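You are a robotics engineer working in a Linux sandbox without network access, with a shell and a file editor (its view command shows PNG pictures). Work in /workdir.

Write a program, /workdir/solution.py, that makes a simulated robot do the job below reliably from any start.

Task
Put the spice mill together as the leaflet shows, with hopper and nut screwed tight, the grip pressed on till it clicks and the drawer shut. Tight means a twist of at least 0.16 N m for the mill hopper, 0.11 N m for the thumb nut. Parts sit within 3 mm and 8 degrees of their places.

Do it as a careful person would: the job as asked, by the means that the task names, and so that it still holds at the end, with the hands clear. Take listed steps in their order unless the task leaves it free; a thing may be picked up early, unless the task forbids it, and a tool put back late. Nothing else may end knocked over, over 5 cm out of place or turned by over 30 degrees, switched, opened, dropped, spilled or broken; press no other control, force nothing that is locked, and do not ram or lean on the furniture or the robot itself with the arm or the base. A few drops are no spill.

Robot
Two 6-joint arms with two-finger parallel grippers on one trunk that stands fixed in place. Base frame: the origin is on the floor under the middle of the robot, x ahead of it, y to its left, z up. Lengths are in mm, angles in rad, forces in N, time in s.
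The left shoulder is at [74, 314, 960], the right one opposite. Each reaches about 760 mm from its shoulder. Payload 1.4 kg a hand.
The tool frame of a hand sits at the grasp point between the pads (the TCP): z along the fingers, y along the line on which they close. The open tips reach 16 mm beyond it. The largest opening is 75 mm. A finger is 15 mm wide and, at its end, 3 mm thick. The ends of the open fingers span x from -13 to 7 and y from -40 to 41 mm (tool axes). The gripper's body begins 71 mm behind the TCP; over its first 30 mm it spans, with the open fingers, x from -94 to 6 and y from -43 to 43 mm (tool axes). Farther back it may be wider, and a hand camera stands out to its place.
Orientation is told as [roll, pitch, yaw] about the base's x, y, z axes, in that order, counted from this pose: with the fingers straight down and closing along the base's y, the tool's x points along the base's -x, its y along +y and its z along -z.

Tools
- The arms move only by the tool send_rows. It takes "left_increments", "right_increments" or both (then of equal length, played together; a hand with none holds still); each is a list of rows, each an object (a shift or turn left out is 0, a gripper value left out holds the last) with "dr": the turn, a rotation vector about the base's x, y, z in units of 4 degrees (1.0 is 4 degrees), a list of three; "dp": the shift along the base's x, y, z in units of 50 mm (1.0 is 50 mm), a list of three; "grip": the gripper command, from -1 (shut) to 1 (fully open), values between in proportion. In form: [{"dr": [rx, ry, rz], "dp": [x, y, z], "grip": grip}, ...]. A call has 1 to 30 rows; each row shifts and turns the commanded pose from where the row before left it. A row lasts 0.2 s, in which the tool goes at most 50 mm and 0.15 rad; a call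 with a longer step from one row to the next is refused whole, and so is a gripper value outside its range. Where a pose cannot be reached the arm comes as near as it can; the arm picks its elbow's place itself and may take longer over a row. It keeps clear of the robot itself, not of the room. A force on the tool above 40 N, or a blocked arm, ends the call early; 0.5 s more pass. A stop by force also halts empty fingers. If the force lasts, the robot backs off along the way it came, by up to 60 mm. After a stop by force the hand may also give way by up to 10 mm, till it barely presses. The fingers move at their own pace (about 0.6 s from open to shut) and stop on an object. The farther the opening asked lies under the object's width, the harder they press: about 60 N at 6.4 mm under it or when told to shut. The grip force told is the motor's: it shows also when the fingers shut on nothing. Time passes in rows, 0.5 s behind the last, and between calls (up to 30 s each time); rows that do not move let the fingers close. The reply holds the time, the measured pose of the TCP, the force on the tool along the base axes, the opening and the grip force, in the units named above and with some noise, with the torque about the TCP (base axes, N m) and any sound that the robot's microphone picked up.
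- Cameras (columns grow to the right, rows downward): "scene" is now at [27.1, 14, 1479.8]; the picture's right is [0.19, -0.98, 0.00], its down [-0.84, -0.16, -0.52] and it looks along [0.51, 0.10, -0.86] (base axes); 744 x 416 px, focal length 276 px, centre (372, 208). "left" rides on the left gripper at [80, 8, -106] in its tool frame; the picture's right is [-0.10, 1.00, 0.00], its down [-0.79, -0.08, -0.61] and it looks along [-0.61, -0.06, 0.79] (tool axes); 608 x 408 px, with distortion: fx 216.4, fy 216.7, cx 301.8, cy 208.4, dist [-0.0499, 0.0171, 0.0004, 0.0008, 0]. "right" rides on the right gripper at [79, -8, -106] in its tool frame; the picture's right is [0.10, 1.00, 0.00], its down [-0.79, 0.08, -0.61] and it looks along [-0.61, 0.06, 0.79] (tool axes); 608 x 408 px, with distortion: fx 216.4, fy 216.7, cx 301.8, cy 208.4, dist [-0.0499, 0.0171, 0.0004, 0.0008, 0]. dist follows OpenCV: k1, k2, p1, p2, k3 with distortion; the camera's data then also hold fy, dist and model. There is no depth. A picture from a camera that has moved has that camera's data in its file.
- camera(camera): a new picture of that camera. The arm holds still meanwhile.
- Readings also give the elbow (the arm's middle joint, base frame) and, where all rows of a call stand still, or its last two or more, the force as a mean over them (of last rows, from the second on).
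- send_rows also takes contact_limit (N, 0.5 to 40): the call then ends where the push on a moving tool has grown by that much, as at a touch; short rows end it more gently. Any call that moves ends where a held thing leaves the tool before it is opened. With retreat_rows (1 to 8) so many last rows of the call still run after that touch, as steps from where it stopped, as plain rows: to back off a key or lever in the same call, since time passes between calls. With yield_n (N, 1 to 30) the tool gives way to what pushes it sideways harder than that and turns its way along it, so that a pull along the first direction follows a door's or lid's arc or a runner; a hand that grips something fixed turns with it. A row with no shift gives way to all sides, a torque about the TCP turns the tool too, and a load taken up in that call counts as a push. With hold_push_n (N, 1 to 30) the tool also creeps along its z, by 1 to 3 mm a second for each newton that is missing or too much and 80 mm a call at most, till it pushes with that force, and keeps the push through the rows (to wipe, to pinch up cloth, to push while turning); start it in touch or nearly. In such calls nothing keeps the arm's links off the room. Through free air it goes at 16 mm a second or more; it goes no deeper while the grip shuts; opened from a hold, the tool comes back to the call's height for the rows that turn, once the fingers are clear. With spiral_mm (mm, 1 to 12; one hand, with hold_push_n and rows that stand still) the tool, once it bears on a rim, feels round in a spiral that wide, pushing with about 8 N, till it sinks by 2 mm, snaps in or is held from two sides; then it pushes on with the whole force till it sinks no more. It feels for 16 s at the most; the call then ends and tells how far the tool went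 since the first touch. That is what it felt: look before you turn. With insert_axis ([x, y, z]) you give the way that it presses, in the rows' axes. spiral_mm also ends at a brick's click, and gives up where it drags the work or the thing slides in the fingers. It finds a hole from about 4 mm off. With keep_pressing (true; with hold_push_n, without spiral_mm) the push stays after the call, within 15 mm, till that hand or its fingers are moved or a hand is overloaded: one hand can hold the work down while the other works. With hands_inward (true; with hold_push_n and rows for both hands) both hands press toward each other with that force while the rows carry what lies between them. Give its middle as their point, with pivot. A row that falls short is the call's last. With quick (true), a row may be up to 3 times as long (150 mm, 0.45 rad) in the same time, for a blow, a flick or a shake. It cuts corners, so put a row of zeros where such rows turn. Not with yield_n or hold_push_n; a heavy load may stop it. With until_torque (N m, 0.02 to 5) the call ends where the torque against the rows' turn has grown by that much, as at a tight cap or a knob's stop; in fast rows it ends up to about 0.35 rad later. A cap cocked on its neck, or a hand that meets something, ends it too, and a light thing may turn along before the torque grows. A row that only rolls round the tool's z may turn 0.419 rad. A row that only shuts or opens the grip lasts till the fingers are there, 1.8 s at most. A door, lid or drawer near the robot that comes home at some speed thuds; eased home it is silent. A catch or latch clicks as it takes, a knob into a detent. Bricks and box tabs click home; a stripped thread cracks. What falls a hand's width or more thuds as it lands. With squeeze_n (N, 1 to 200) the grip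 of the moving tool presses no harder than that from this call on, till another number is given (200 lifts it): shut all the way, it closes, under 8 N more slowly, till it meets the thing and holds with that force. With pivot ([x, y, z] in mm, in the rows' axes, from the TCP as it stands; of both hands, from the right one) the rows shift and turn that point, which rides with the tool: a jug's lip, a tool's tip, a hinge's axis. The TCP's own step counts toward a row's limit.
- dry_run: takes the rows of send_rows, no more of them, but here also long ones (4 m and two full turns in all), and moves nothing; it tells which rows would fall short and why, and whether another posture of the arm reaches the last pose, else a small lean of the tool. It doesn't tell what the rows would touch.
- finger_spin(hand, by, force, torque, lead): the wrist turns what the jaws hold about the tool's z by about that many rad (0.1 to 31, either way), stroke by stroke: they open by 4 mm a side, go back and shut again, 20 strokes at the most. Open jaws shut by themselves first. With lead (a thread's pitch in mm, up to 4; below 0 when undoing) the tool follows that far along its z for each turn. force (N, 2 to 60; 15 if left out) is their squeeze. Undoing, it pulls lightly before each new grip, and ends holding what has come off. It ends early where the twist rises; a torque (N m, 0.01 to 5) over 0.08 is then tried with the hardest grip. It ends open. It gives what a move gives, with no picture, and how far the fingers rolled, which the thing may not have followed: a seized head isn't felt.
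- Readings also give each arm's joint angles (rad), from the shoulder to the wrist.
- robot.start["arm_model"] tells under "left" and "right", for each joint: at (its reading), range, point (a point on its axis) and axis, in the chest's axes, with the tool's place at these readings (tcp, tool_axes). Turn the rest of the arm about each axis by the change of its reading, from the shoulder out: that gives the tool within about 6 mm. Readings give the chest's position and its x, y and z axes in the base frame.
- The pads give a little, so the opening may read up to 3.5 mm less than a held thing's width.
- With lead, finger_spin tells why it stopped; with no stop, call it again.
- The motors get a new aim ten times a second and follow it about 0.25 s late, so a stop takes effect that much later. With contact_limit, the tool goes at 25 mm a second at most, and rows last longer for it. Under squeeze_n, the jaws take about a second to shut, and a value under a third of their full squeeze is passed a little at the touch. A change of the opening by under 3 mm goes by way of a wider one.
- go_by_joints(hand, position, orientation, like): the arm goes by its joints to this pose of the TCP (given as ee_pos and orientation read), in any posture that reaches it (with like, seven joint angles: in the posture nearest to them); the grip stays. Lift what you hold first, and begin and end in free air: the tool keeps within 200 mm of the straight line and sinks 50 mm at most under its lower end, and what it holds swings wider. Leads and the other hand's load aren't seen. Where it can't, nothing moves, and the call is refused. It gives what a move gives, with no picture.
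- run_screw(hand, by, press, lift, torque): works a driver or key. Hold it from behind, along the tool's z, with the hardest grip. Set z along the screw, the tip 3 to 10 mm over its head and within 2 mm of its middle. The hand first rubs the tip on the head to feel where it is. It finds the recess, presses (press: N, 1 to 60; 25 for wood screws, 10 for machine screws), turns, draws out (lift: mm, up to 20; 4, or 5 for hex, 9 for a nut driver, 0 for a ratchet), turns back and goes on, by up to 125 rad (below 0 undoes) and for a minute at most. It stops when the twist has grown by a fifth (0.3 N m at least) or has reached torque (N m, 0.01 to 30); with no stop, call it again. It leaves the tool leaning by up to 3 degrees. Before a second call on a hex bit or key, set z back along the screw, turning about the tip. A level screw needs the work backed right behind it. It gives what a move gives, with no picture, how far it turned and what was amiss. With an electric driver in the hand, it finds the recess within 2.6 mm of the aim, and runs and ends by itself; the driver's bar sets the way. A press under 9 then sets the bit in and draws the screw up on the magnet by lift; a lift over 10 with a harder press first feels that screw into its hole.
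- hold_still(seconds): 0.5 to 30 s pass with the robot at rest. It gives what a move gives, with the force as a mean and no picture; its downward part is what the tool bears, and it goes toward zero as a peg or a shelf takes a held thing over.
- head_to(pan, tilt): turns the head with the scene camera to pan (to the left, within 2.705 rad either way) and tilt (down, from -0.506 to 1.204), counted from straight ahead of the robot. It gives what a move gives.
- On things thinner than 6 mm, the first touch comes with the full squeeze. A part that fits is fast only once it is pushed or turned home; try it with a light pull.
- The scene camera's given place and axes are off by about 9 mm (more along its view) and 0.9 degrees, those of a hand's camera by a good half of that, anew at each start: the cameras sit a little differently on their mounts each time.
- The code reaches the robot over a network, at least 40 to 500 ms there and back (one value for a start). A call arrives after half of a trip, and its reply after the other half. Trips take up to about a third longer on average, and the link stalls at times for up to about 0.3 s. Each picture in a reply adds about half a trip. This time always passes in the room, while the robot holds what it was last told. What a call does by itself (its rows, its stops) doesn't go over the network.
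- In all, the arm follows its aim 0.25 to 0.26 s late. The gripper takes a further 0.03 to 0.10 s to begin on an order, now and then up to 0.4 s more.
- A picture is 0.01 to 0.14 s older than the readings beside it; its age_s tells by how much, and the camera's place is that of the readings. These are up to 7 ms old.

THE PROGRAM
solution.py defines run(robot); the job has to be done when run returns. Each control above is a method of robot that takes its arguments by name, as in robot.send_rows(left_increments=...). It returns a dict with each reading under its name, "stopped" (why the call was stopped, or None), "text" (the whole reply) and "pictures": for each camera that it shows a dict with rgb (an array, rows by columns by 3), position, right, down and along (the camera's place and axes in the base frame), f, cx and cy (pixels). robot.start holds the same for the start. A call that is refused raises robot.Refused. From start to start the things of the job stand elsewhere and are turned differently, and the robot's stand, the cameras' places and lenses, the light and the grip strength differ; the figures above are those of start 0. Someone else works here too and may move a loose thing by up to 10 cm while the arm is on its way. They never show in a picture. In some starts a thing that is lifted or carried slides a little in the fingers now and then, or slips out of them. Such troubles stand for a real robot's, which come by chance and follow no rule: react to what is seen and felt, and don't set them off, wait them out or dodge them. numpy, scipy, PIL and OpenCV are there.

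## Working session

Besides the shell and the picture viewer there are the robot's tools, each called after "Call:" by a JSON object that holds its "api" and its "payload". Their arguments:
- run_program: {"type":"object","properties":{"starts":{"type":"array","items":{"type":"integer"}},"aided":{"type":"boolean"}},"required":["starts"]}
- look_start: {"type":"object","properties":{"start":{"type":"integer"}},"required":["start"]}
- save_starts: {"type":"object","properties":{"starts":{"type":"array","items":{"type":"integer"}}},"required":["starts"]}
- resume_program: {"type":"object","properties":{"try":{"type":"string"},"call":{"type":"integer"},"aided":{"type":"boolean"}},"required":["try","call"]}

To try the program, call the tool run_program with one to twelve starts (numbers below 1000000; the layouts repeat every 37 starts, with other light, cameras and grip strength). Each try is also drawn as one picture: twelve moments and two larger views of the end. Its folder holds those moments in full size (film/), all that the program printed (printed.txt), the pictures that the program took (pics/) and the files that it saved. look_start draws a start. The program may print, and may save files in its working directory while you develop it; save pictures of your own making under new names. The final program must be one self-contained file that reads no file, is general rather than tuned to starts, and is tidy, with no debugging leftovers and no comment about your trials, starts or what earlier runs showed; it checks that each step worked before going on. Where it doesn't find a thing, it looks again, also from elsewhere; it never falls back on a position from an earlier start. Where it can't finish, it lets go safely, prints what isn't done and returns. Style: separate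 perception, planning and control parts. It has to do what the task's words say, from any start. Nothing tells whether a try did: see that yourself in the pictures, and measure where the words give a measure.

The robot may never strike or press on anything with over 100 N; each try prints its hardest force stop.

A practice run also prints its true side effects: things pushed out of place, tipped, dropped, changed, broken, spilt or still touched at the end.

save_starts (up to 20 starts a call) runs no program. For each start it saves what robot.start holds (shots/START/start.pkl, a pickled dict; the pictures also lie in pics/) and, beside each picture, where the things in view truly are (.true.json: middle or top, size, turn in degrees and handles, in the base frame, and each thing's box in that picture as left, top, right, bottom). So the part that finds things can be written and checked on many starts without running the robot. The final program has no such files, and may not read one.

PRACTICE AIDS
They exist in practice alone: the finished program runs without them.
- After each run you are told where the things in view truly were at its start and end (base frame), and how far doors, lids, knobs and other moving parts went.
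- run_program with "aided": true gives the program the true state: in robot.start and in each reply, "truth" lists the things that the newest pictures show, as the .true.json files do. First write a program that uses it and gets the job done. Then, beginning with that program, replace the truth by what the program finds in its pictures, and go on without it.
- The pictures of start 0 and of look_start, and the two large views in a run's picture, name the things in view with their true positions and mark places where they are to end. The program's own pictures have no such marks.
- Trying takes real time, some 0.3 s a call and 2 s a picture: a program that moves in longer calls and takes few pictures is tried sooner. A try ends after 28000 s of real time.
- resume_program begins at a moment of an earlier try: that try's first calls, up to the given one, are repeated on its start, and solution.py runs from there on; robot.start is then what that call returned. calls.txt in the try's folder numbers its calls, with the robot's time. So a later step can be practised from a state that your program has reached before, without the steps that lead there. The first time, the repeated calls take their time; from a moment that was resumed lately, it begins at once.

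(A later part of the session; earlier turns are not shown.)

```bash
cd /workdir; ls; wc -l src/*.py dev/*.py; cat build.py; cat src/p1_math.py
```

```text
build.py
dev
k0.py
mont.py
pics
runs
shots
solution.py
src
start0
tab.py
tab2.py
v
   307 src/p1_math.py
   234 src/p2_models.py
   506 src/p3_perception.py
   402 src/p4_planning.py
   186 src/p5_control.py
   699 src/p6_job.py
    42 dev/collect.py
    17 dev/data.py
    77 dev/ex.py
   124 dev/kin.py
  2334 dev/lib.py
    59 dev/m_all.py
    27 dev/m_arm.py
    44 dev/m_arm2.py
    24 dev/m_case.py
    57 dev/m_fing.py
   114 dev/mfit.py
    55 dev/spy.py
    34 dev/sv.py
    15 dev/t1.py
     8 dev/t2.py
    16 dev/t_b.py
    41 dev/t_cal.py
     6 dev/t_like.py
    37 dev/t_pal.py
    56 dev/t_plan.py
     9 dev/t_r.py
    26 dev/t_scene.py
     9 dev/t_x.py
  5565 total
import glob,sys,re
def text(final=False,upto=99):
    out=''
    for f in sorted(glob.glob('/workdir/src/p[0-9]_*.py')):
        if int(f.split('/')[-1][1])<=upto: out+=open(f).read()
    if final: out=''.join(l for l in out.splitlines(True) if not l.rstrip().endswith('#dev'))
    return out
if __name__=='__main__':
    open('/workdir/dev/lib.py','w').write(text())
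    if len(sys.argv)>1: open('/workdir/solution.py','w').write(text(sys.argv[1]=='final'))
"""Assembles the spice mill in the order of its leaflet.

Lengths are in mm, angles in rad, poses are 4 x 4 matrices.  The file has these parts:
geometry, models, perception, planning, control and the job itself.
"""
import copy
import functools
import itertools
from dataclasses import dataclass

import cv2
import numpy as np
from scipy import ndimage
from scipy.spatial import ConvexHull
from scipy.spatial.distance import cdist
from scipy.spatial.transform import Rotation
import sys; sys.path.insert(0, "/workdir/dev"); import spy; spy.G = globals()  #dev

# ======================================================================================
# Geometry
# ======================================================================================

X, Y, Z = np.eye(3)
norm = np.linalg.norm


def unit(v):
    v = np.asarray(v, float)
    return v / np.maximum(norm(v, axis=-1, keepdims=True), 1e-12)


def rot(vector):
    """Rotation matrix of a rotation vector."""
    return cv2.Rodrigues(np.array(vector, float))[0]


def rotvec(matrix):
    return Rotation.from_matrix(matrix[:3, :3]).as_rotvec()


def about(axis, angles):
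    """Rotation matrices about the x, y or z axis (0, 1 or 2), one for each angle."""
    i, j = (axis + 1) % 3, (axis + 2) % 3
    out = np.zeros(np.shape(angles) + (3, 3))
    out[..., axis, axis] = 1
    out[..., i, i] = out[..., j, j] = np.cos(angles)
    out[..., j, i] = np.sin(angles)
    out[..., i, j] = -out[..., j, i]
    return out


def pose(position=(0, 0, 0), rotation=np.eye(3)):
    out = np.zeros(np.broadcast_shapes(np.shape(position)[:-1], rotation.shape[:-2]) + (4, 4))
    out[..., :3, :3], out[..., :3, 3], out[..., 3, 3] = rotation, position, 1
    return out


def spun(angles):
    return pose(rotation=about(2, angles))


def inv(frame):
    return pose(-frame[:3, :3].T @ frame[:3, 3], frame[:3, :3].T)


def apply(frame, points):
    """Points taken out of a frame, or out of each of a stack of frames."""
    origin = frame[:3, 3] if frame.ndim == 2 else frame[..., None, :3, 3]
    return np.asarray(points, float) @ frame[..., :3, :3].swapaxes(-1, -2) + origin


def shifted(frame, shift):
    return pose(frame[..., :3, 3] + shift, frame[..., :3, :3])


def turned(frame, vector, centre):
    """The frame turned by a rotation vector about a point."""
    turn = rot(vector)
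    return pose(centre + turn @ (frame[:3, 3] - centre), turn @ frame[:3, :3])


def stepped(frame, step, centre):
    """The frame after a step: a shift and a turn about a point, as six numbers."""
    return shifted(turned(frame, step[3:], centre), step[:3])


def step_between(a, b, centre):
    """The step that takes frame a to frame b."""
    motion = b @ inv(a)
    return np.r_[apply(motion, centre) - centre, rotvec(motion)]


def between(a, b, count):
    """Evenly spaced poses that lead from a to b, the last being b."""
    step = step_between(a, b, a[:3, 3])
    return [stepped(a, step * (k + 1) / count, a[:3, 3]) for k in range(count)]


def aligned(frame, goal):
    """The frame moved onto the goal's origin and z axis with the least turn."""
    return pose(goal[:3, 3], rot(swing(frame[:3, 2], goal[:3, 2])) @ frame[:3, :3])


def revolved(frame, angles, centre):
    """The frame turned by each angle about the upright line through a point."""
    return pose(centre) @ spun(angles) @ shifted(frame, -centre)


def swing(a, b):
    """The shortest rotation vector that takes direction a to direction b."""
    axis = np.cross(a, b)
    if norm(axis) < 1e-9 and np.dot(a, b) < 0:
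        return np.pi * unit(np.cross(a, X if abs(a[0]) < 0.9 else Y))
    return unit(axis) * np.arctan2(norm(axis), np.dot(a, b))


def angle_between(a, b):
    return np.arctan2(norm(np.cross(a, b)), np.dot(a, b))


def heading(v):
    return np.arctan2(v[1], v[0])


def level(angle):
    """The horizontal unit vector with that heading."""
    return np.array([np.cos(angle), np.sin(angle), 0.0])


def wrap(angle, period=2 * np.pi):
    return (angle + period / 2) % period - period / 2


class Hull:
    """A convex solid, given by its corners."""

    def __init__(self, corners, material):
        self.corners, self.material = np.array(corners, float), material
        hull = ConvexHull(self.corners)
        self.planes = np.unique(hull.equations.round(6), axis=0)
        self.creases = []
        for i, others in enumerate(hull.neighbors):
            for j in others[others > i]:
                normals = hull.equations[[i, j], :3]
                if normals[0] @ normals[1] < 0.9999:
                    a, b = self.corners[np.intersect1d(hull.simplices[i], hull.simplices[j])]
                    self.creases.append((a, b, unit(normals.sum(0))))

    def placed(self, frame):
        return Hull(apply(frame, self.corners), self.material)

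    def cast(self, eye, rays):
        """Distance and surface normal where each ray meets the solid."""
        slope = rays @ self.planes[:, :3].T
        slope[slope == 0] = 1e-12
        t = -(self.planes[:, :3] @ eye + self.planes[:, 3]) / slope
        entries = np.where(slope < 0, t, -np.inf)
        near, far = entries.max(1), np.where(slope > 0, t, np.inf).min(1)
        return np.where((near < far) & (near > 0), near, np.inf), self.planes[entries.argmax(1), :3]

    def distance(self, points):
        return (points @ self.planes[:, :3].T + self.planes[:, 3]).max(1)

    def edges(self, eye, spacing):
        """Points on the edges, with their tangents and outward directions."""
        return [line_samples(a, b, out, spacing) for a, b, out in self.creases]


class Lathe:
    """A solid of revolution; its profile runs counter-clockwise through (radius, height)."""

    def __init__(self, profile, material, place=None):
        self.profile, self.material = np.array(profile, float), material
        self.place = np.eye(4) if place is None else place
        a, b = self.profile, np.roll(self.profile, -1, 0)
        normals = unit((b - a)[:, ::-1] * [1, -1])
        before = np.roll(normals, 1, 0)
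        self.rings = [(p, unit(n + m), n, m) for p, n, m in zip(a, normals, before) if p[0] > 0]
        real = a[:, 0] + b[:, 0] > 0
        self.a, self.b, self.normals = a[real], b[real], normals[real]
        around = np.array([level(t) for t in np.arange(16) * np.pi / 8])
        self.corners = apply(self.place, np.vstack([r * around + z * Z for r, z in a]))

    def placed(self, frame):
        return Lathe(self.profile, self.material, frame @ self.place)

    def cast(self, eye, rays):
        eye, rays = apply(inv(self.place), eye), rays @ self.place[:3, :3]
        (r0, z0), (r1, z1) = self.a.T, self.b.T
        flat = z0 == z1
        taper = (r1 - r0) / np.where(flat, 1, z1 - z0)
        radius, rise = r0 + taper * (eye[2] - z0), rays[:, 2:]
        across, toward = 1 - rise ** 2, rays[:, :2] @ eye[:2, None]
        qa, qb = across - (taper * rise) ** 2, toward - radius * taper * rise
        with np.errstate(all="ignore"):
            root = np.sqrt(qb ** 2 - qa * (eye[:2] @ eye[:2] - radius ** 2))
            t = np.stack([(-qb - root) / qa, (-qb + root) / qa])
            height = eye[2] + t * rise
            t = np.where((height - z0) * (height - z1) < 0, t, np.inf)
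            t = np.where(t > 0, t, np.inf).min(0)
            plane = (z0[flat] - eye[2]) / rise
            reach = eye[:2] @ eye[:2] + plane * (2 * toward + plane * across)
            on_ring = (reach - r0[flat] ** 2) * (reach - r1[flat] ** 2) < 0
            t[:, flat] = np.where(on_ring & (plane > 0), plane, np.inf)
        near, normal = t.min(1), self.normals[t.argmin(1)]
        radial = unit(eye[:2] + rays[:, :2] * np.minimum(near, 1e6)[:, None])
        return near, np.c_[radial * normal[:, :1], normal[:, 1]] @ self.place[:3, :3].T

    def distance(self, points):
        points = apply(inv(self.place), points)
        flat = np.c_[np.hypot(points[:, 0], points[:, 1]), points[:, 2]][:, None] - self.a
        along = self.b - self.a
        share = np.clip((flat * along).sum(2) / (along ** 2).sum(1), 0, 1)
        gaps = norm(flat - share[..., None] * along, axis=2).min(1)
        with np.errstate(all="ignore"):
            crossing = flat[..., 1] / along[:, 1]
            crossed = (crossing >= 0) & (crossing < 1) & (crossing * along[:, 0] > flat[..., 0])
        return np.where(crossed.sum(1) % 2, -gaps, gaps)

    def edges(self, eye, spacing):
        eye, found = apply(inv(self.place), eye), []
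        for (r, z), out, _, _ in self.rings:
            count = max(10, int(2 * np.pi * r / spacing))
            t = (np.arange(count) + 0.5) * 2 * np.pi / count
            radial = np.c_[np.cos(t), np.sin(t), 0 * t]
            found.append((r * radial + z * Z, np.cross(Z, radial), out[0] * radial + out[1] * Z))
        for a, b, n in zip(self.a, self.b, self.normals):
            cosine = (n @ a - n[1] * eye[2]) / (n[0] * norm(eye[:2]) + 1e-9)
            if n[0] > 0.05 and abs(cosine) < 1:
                for side in (-1, 1):
                    radial = level(heading(eye) + side * np.arccos(cosine))
                    found.append(line_samples(a[0] * radial + a[1] * Z, b[0] * radial + b[1] * Z,
                                              n[0] * radial + n[1] * Z, spacing))
        turn = self.place[:3, :3].T
        return [(apply(self.place, p), t @ turn, n @ turn) for p, t, n in found]


def line_samples(a, b, outward, spacing):
    count = int(norm(b - a) / spacing + 0.5)
    steps = (np.arange(count)[:, None] + 0.5) / max(count, 1)
    return a + steps * (b - a), np.tile(unit(b - a), (count, 1)), np.tile(outward, (count, 1))


def box(xs, ys, zs, material):
    return Hull(list(itertools.product(xs, ys, zs)), material)


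class Shape:
    """A rigid thing made of solids."""

    def __init__(self, *solids):
        self.solids = solids
        self.balls = []
        for solid in solids:
            middle = (solid.corners.min(0) + solid.corners.max(0)) / 2
            self.balls.append((middle, 1.02 * norm(solid.corners - middle, axis=1).max()))
        self.corners = np.vstack([solid.corners for solid in solids])
        self.low, self.high = self.corners.min(0), self.corners.max(0)
        self.middle = (self.low + self.high) / 2
        self.radius = norm(self.corners - self.middle, axis=1).max()
        bulk = np.bincount([solid.material for solid in solids],
                           [np.ptp(solid.corners, axis=0).prod() for solid in solids])
        self.materials, self.colour = np.flatnonzero(bulk), bulk.argmax()

    def distance(self, points, within):
        """How far the points lie outside; exact only where that is less than `within`."""
        out = np.full(len(points), np.inf)
        within = np.broadcast_to(within, out.shape)

        def close_to(corners, among):
            for axis in (2, 1, 0):
                values, margin = points[among, axis], within[among]
                among = among[(values > corners[:, axis].min() - margin)
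                              & (values < corners[:, axis].max() + margin)]
            return among

        around = close_to(self.corners, np.arange(len(points)))
        for solid in self.solids if len(around) else ():
            near = close_to(solid.corners, around)
            out[near] = np.minimum(out[near], solid.distance(points[near]))
        return out

    @functools.cache
    def skin(self, spacing):
        """Points spread over the edges of the solids, about one to a cube of this size."""
        points = np.vstack([edge[0] for solid in self.solids
                            for edge in solid.edges(1e4 * X, spacing / 2)] + [self.corners])
        points = points[np.argsort(-norm(points - self.middle, axis=1))]
        return points[np.unique((points / spacing).round(), axis=0, return_index=True)[1]]


def cast(things, rays):
    """Shoots rays from the origin at (shape, pose) pairs: distance, normal, material, thing."""
    depth, normals = np.full(len(rays), np.inf), np.zeros((len(rays), 3))
    material, owner = np.zeros(len(rays), int), np.full(len(rays), -1)
    for index, (shape, frame) in enumerate(things):
        eye, local = inv(frame)[:3, 3], rays @ frame[:3, :3]
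        for solid, (middle, radius) in zip(shape.solids, shape.balls):
            to_ball = middle - eye
            near = np.flatnonzero(to_ball @ to_ball - (local @ to_ball) ** 2 < radius ** 2)
            if len(near):
                t, normal = solid.cast(eye, local[near])
                hit = t < depth[near]
                near = near[hit]
                depth[near], normals[near] = t[hit], normal[hit] @ frame[:3, :3].T
                material[near], owner[near] = solid.material, index
    return depth, normals, material, owner
```

```bash
cd /workdir; cat src/p2_models.py
```

```text
# ======================================================================================
# Models of the things and of the robot
# ======================================================================================

TABLE_TOP, BOARD_TOP = 740.0, 752.0
UNKNOWN, CREAM, SLATE, BLACK, REDWOOD, BEECH, BRASS, RED, IRON, STEEL = range(10)

BOARD = Shape(box((-170, 170), (-320, 320), (-0.1, 0), CREAM))
FURNITURE = Shape(box((-170, 170), (-320, 320), (-40, 0), CREAM),
                  box((-900, 900), (-1500, 1500), (-300, -12), SLATE))
BLOCK = Shape(box((-22.2, 22.2), (-22.2, 22.2), (0, 14), BEECH))
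BLOCK_ON_BOARD = pose([90, 160, 0])
LEAFLET = Shape(Hull([[x + 0.25 * z, y, z] for x in (200, 400) for y in (-250, 250)
                      for z in (-12, 280)], UNKNOWN))

# The case stands on its origin, under the mill's axis; the drawer goes in along its y.
CASE = Shape(box((-69.6, 69.6), (-74.6, 64.6), (0.8, 12.1), BLACK),
             box((-52, -29.4), (-52, 52), (12.1, 66.5), REDWOOD),
             box((29.4, 52), (-52, 52), (12.1, 66.5), REDWOOD),
             box((-29.4, 29.4), (-52, 52), (52, 66.5), REDWOOD),
             box((-29.4, 29.4), (39, 52), (12.1, 52), REDWOOD),
             box((-58, 58), (-58, 58), (66.5, 76.2), REDWOOD),
             Lathe([(3.4, 76.2), (24.75, 76.2), (24.75, 88), (21.75, 88), (21.75, 76.5),
                    (3.4, 76.5)], BLACK))
DRAWER = Shape(box((-28.2, -24.2), (0, 88), (0, 38.5), BEECH),
               box((24.2, 28.2), (0, 88), (0, 38.5), BEECH),
               box((-24.2, 24.2), (0, 4), (0, 38.5), BEECH),
               box((-24.2, 24.2), (84, 88), (0, 38.5), BEECH),
               box((-24.2, 24.2), (4, 84), (0, 4), BEECH),
               box((-29, 29), (-8, 0), (0, 44), REDWOOD),
               Lathe([(0, 0), (4, 0), (4, 8), (9, 11), (9, 17), (6, 21), (0, 21)], BRASS,
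                     pose([0, -8, 22.6], about(0, np.pi / 2))))
RING = Shape(Lathe([(14.2, 0), (21, 0), (21, 24), (17.4, 24)], IRON))
SPINDLE = Shape(Lathe([(0, 0), (3, 0), (3, 8), (14, 8), (14, 11.8), (7.1, 27.7), (5.08, 27.7),
                       (5.08, 88.3), (3.7, 88.3), (3.7, 102), (2.9, 102), (2.9, 113), (0, 113)],
                      STEEL))
HOPPER = Shape(Lathe([(25, 0), (29, 0), (29, 50), (26, 50), (26, 31), (18, 25), (18, 11.5),
                      (25, 11.5)], BRASS))
COVER = Shape(Lathe([(5.5, 0), (25, 0), (25, 4), (29, 4), (29, 7.7), (10.65, 10.2), (10.65, 21),
                     (5.5, 21)], BLACK))
COLLAR = Shape(Lathe([(5.45, 0), (14.7, 0), (14.7, 10.8), (5.45, 10.8)], RED))
CRANK_REACH = 70.0
CRANK = Shape(Lathe([(4, 0), (11, 0), (11, 14), (4, 14)], BLACK),
              box((9, 62), (-5.6, 5.6), (0.8, 9.3), BLACK),
              Lathe([(0, 0.3), (10, 0.3), (10, 10.2), (0, 10.2)], BLACK, pose(CRANK_REACH * X)),
              Lathe([(0, 10.2), (3.9, 10.2), (3.9, 27.5), (0, 27.5)], STEEL, pose(CRANK_REACH * X)))
NUT = Shape(Lathe([(3.5, 0), (11.6, 0), (11.6, 13), (8.9, 18), (0, 21), (0, 10), (3.5, 10)], BRASS))
GRIP = Shape(Lathe([(4, 0), (8.9, 0), (8.9, 20), (14, 24), (14, 34), (8.3, 39), (0, 39), (0, 18),
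                    (4, 18)], BEECH))


@dataclass(eq=False)
class Hold:
    """A way to pinch a part: the point between the pads, and how far beyond the TCP it lies."""
    point: tuple
    width: float
    depth: float
    spins: tuple = (0.0,)
    cost: float = 0.0


@dataclass(eq=False)
class Thread:
    """A right-hand thread: its length, its lead, and the twist (N m) that it is tightened to."""
    length: float
    lead: float
    twist: float


@dataclass(eq=False)
class Part:
    """A loose part.  `seat` is its place in the case's frame, and from `entry` above that on it
    is guided.  `rolls` are the turns about its x in which it can also lie."""
    name: str
    shape: Shape
    seat: np.ndarray
    entry: float
    holds: tuple
    rolls: tuple
    is_round: bool = True
    thread: Thread = None


ALONG, ACROSS = (0.0, np.pi), (np.pi / 2, -np.pi / 2)
SIDE, HEAD = np.pi / 2, np.pi
drawer = Part("drawer", DRAWER, pose([0, -51.5, 12.3]), 0,
              (Hold((0, 10, 26), 56.4, 6, ACROSS), Hold((0, 28, 26), 56.4, 6, ACROSS, 0.3),
               Hold((0, 48, 26), 56.4, 6, ACROSS, 0.4), Hold((0, 72, 26), 56.4, 6, ACROSS, 1.0),
               Hold((0, -2, 38), 12, 11, ALONG, 2.0), Hold((0, 86, 30), 4, 8, ALONG, 2.5)),
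              (SIDE, -SIDE, HEAD), False)
ring = Part("ring burr", RING, pose(76.3 * Z), 12,
            (Hold((0, 0, 20), 42, 11), Hold((0, 0, 12), 42, 10, cost=0.8)), (SIDE, HEAD))
spindle = Part("spindle", SPINDLE, pose(68.3 * Z), 32,
               (Hold((0, 0, 70), 10.2, 4), Hold((0, 0, 50), 10.2, 10, cost=0.8)), (1.68,))
hopper = Part("hopper", HOPPER, pose(77 * Z), 104, (Hold((0, 0, 38), 58, 4),), (SIDE, HEAD),
              thread=Thread(5, 2.5, 0.36))
cover = Part("cover", COVER, pose(122.5 * Z), 59,
             (Hold((0, 0, 18), 21.3, 11), Hold((0, 0, 6.5), 58, 11, cost=2.0)), (2.5,))
collar = Part("collar", COLLAR, pose(143.3 * Z), 38, (Hold((0, 0, 8), 29.4, 11),), (SIDE,))
crank = Part("crank", CRANK, pose(156.3 * Z), 25,
             (Hold((24, 0, 8), 11.2, 11, ALONG), Hold((42, 0, 8), 11.2, 11, ALONG, 0.4),
              Hold((0, 0, 9), 22, 11, tuple(np.radians([-140, -40, 40, 140])), 0.6),
              Hold((CRANK_REACH, 0, 20), 7.8, 11, ACROSS, 1.8)),
             (-2.2, 2.2), False)
nut = Part("thumb nut", NUT, pose(170 * Z), 12, (Hold((0, 0, 10), 23.2, 11),), (SIDE, HEAD),
           thread=Thread(6, 1.0, 0.24))
grip = Part("grip", GRIP, pose([CRANK_REACH, 0, 164]), 20, (Hold((0, 0, 29), 28, 7),), (1.36, HEAD))
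PARTS = (drawer, ring, spindle, hopper, cover, collar, crank, nut, grip)

# A finger's outline at five heights: z, x of its front, x of its back, inner face, thickness.
FINGER = [(16, 5.7, -4.3, 0, 3), (6, 5.7, -13.5, -0.2, 4.55), (-16, 7.9, -32.3, 0.8, 7.4),
          (-44, 6.3, -58.2, 2.7, 21.1), (-60, 6, -94, 2.7, 24)]
# Balls (x, y, z, radius) that cover one finger, from its inner face, and the rest of the hand.
FINGER_BALLS = np.array([
    (-2.5, 1.5, 14, 2), (4, 1.5, 14, 2), (-11, 2, 6, 2.5), (-4, 2, 6, 2.5), (3.5, 2, 6, 2.5),
    (-20, 3, -5, 3), (-8, 3, -5, 3), (4, 3, -5, 3), (-29, 4, -16, 4), (-12, 4, -16, 4),
    (4, 4, -16, 4), (-41, 6, -30, 5), (-20, 7, -30, 6), (0, 8, -30, 7), (-54, 7, -44, 6),
    (-28, 10, -44, 9), (-4, 12, -44, 11), (-86, 6, -60, 10), (-60, 10, -60, 12),
    (-32, 12, -60, 14), (-8, 14, -60, 14)])
HAND_BALLS = np.array(
    [(x, y, -92, 23) for x in (-72, -44, -16) for y in (-22, 22)]
    + [(-44, 0, -125, 42), (-44, 0, -166, 42), (25, 0, -125, 18), (55, 0, -128, 18)]
    + [(x, y, z, 16) for x, z in ((79, -121), (94, -109)) for y in (-15, 15)])


@functools.cache
def fingers(gap, levels=4, spare=0):
    """Both fingers in the tool frame, optionally grown by a spare margin."""
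    solids = []
    for side in (-1, 1):
        outlines = [[(x, side * (gap / 2 + y), z + spare)
                     for x, y in ((front + spare, inner - spare), (back - spare, inner - spare),
                                  (front + spare, thick + spare), (back - spare, 3 + spare))]
                    for z, front, back, inner, thick in FINGER[:levels]]
        solids += [Hull(a + b, BLACK) for a, b in zip(outlines, outlines[1:])]
    return Shape(*solids)


@functools.cache
def hand_shape(gap):
    """All that the hand may hide from its own camera."""
    return Shape(*fingers(gap, 5, 0.7).solids, box((-96, 8), (-55, 55), (-170, -58), BLACK))


def hand_balls(gap):
    finger = FINGER_BALLS + [0, gap / 2, 0, 0]
    return np.vstack([finger, finger * [1, -1, 1, 1], HAND_BALLS])


DOWN = np.diag([-1.0, 1, -1])
SHOULDER, UPPER_ARM, FOREARM, WRIST_LINK = 20.0, 264.0, np.array([245.0, 0, 60]), 74.0
WRIST_TO_TCP = np.array([44, 0, 166.27])
JOINT_LOW = np.array([-2.5, -1.536, 0.5, -1.536, -1.536, -2.059])
JOINT_HIGH = np.array([2.5, 2.059, 3.054, 1.536, 1.536, 2.059])
JOINT_LEVERS = np.array([450, 450, 350, 240, 170, 100])


def tool(position, yaw=0.0, pitch=0.0, roll=0.0):
    """Tool poses; with pitch the fingers lean from straight down toward the heading yaw."""
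    return pose(position, about(2, yaw) @ about(1, -np.asarray(pitch)) @ about(0, roll) @ DOWN)


class Kinematics:
    """One arm as it is read, and the errors by which it truly lies elsewhere."""

    # Spread of the errors: six joint offsets, the shoulder's sag, and a shift of the whole arm.
    SPREAD = np.array([0.012, 0.012, 0.015, 0.04, 0.035, 0.045, 0.007, 8, 8, 8])

    def __init__(self, given_base, given_mount):
        self.given_base, self.given_mount = given_base, given_mount
        self.mount, self.errors = given_mount, np.zeros(len(self.SPREAD))

    @property
    def base(self):
        return self.given_base + self.errors[7:]

    def chain(self, q):
        """Tool poses and the places of elbow and wrist motor, for stacks of joint angles."""
        pan, shoulder, elbow, bend, tilt, roll = np.moveaxis(q, -1, 0)
        plane = about(2, pan)
        at_elbow = self.base + plane @ X * SHOULDER + plane @ about(1, shoulder) @ Z * UPPER_ARM
        at_motor = at_elbow + plane @ about(1, shoulder + elbow - np.pi / 2) @ FOREARM
        link = plane @ about(1, shoulder + elbow + bend - np.pi)
        rotation = link @ about(0, tilt) @ about(2, roll) @ DOWN
        position = at_motor - link @ Z * WRIST_LINK + rotation @ WRIST_TO_TCP
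        return pose(position, rotation), at_elbow, at_motor

    def forward(self, q):
        return self.chain(q)[0]

    def inverse(self, frames):
        """Joint angles for stacks of tool poses; NaN where the arm is too short."""
        rotation = frames[..., :3, :3]
        wrist = frames[..., :3, 3] - rotation @ WRIST_TO_TCP - self.base
        pan = np.arctan2(wrist[..., 1], wrist[..., 0])
        rest = about(2, -pan) @ rotation @ DOWN
        lean = np.arctan2(rest[..., 0, 2], rest[..., 2, 2])
        tilt = -np.arcsin(np.clip(rest[..., 1, 2], -1, 1))
        roll = np.arctan2(rest[..., 1, 0], rest[..., 1, 1])
        out = np.hypot(wrist[..., 0], wrist[..., 1]) + WRIST_LINK * np.sin(lean) - SHOULDER
        up = wrist[..., 2] + WRIST_LINK * np.cos(lean)
        fore = norm(FOREARM)
        with np.errstate(invalid="ignore"):
            fold = np.arccos((out ** 2 + up ** 2 - UPPER_ARM ** 2 - fore ** 2) / (2 * UPPER_ARM * fore))
        shoulder = np.arctan2(out, up) - np.arctan2(fore * np.sin(fold), UPPER_ARM + fore * np.cos(fold))
        elbow = fold + np.arctan2(FOREARM[2], FOREARM[0])
        return np.stack([pan, shoulder, elbow, lean + np.pi - shoulder - elbow, tilt, roll], -1)

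    def deviation(self, q):
        return self.errors[:6] + self.errors[6] * np.sin(q[..., 1:2]) * np.eye(6)[1]

    def true_pose(self, read):
        q = self.inverse(shifted(read, self.errors[7:]))
        return self.forward(q + self.deviation(q))

    def aim_for(self, true):
        """The pose to command so that the tool truly comes to this one."""
        q = self.inverse(true)
        return shifted(self.forward(q - self.deviation(q)), -self.errors[7:])

    def slack(self, q):
        """How far true joint angles are from the nearest limit; negative beyond it."""
        read = q - self.deviation(q)
        slack = np.minimum(np.minimum(read - JOINT_LOW, JOINT_HIGH - read).min(-1), q[..., 2] - 0.45)
        return np.nan_to_num(slack, nan=-1.0)

    def balls(self, q, gap):
        """Centres and radii of the balls that cover hand and forearm."""
        frames, elbow, motor = self.chain(q)
        hand = hand_balls(gap)
        arm = np.stack([elbow + share * (motor - elbow) for share in (0, 0.3, 0.55, 0.8, 1)], -2)
        return np.concatenate([apply(frames, hand[:, :3]), arm], -2), np.r_[hand[:, 3], [48] * 5]
```

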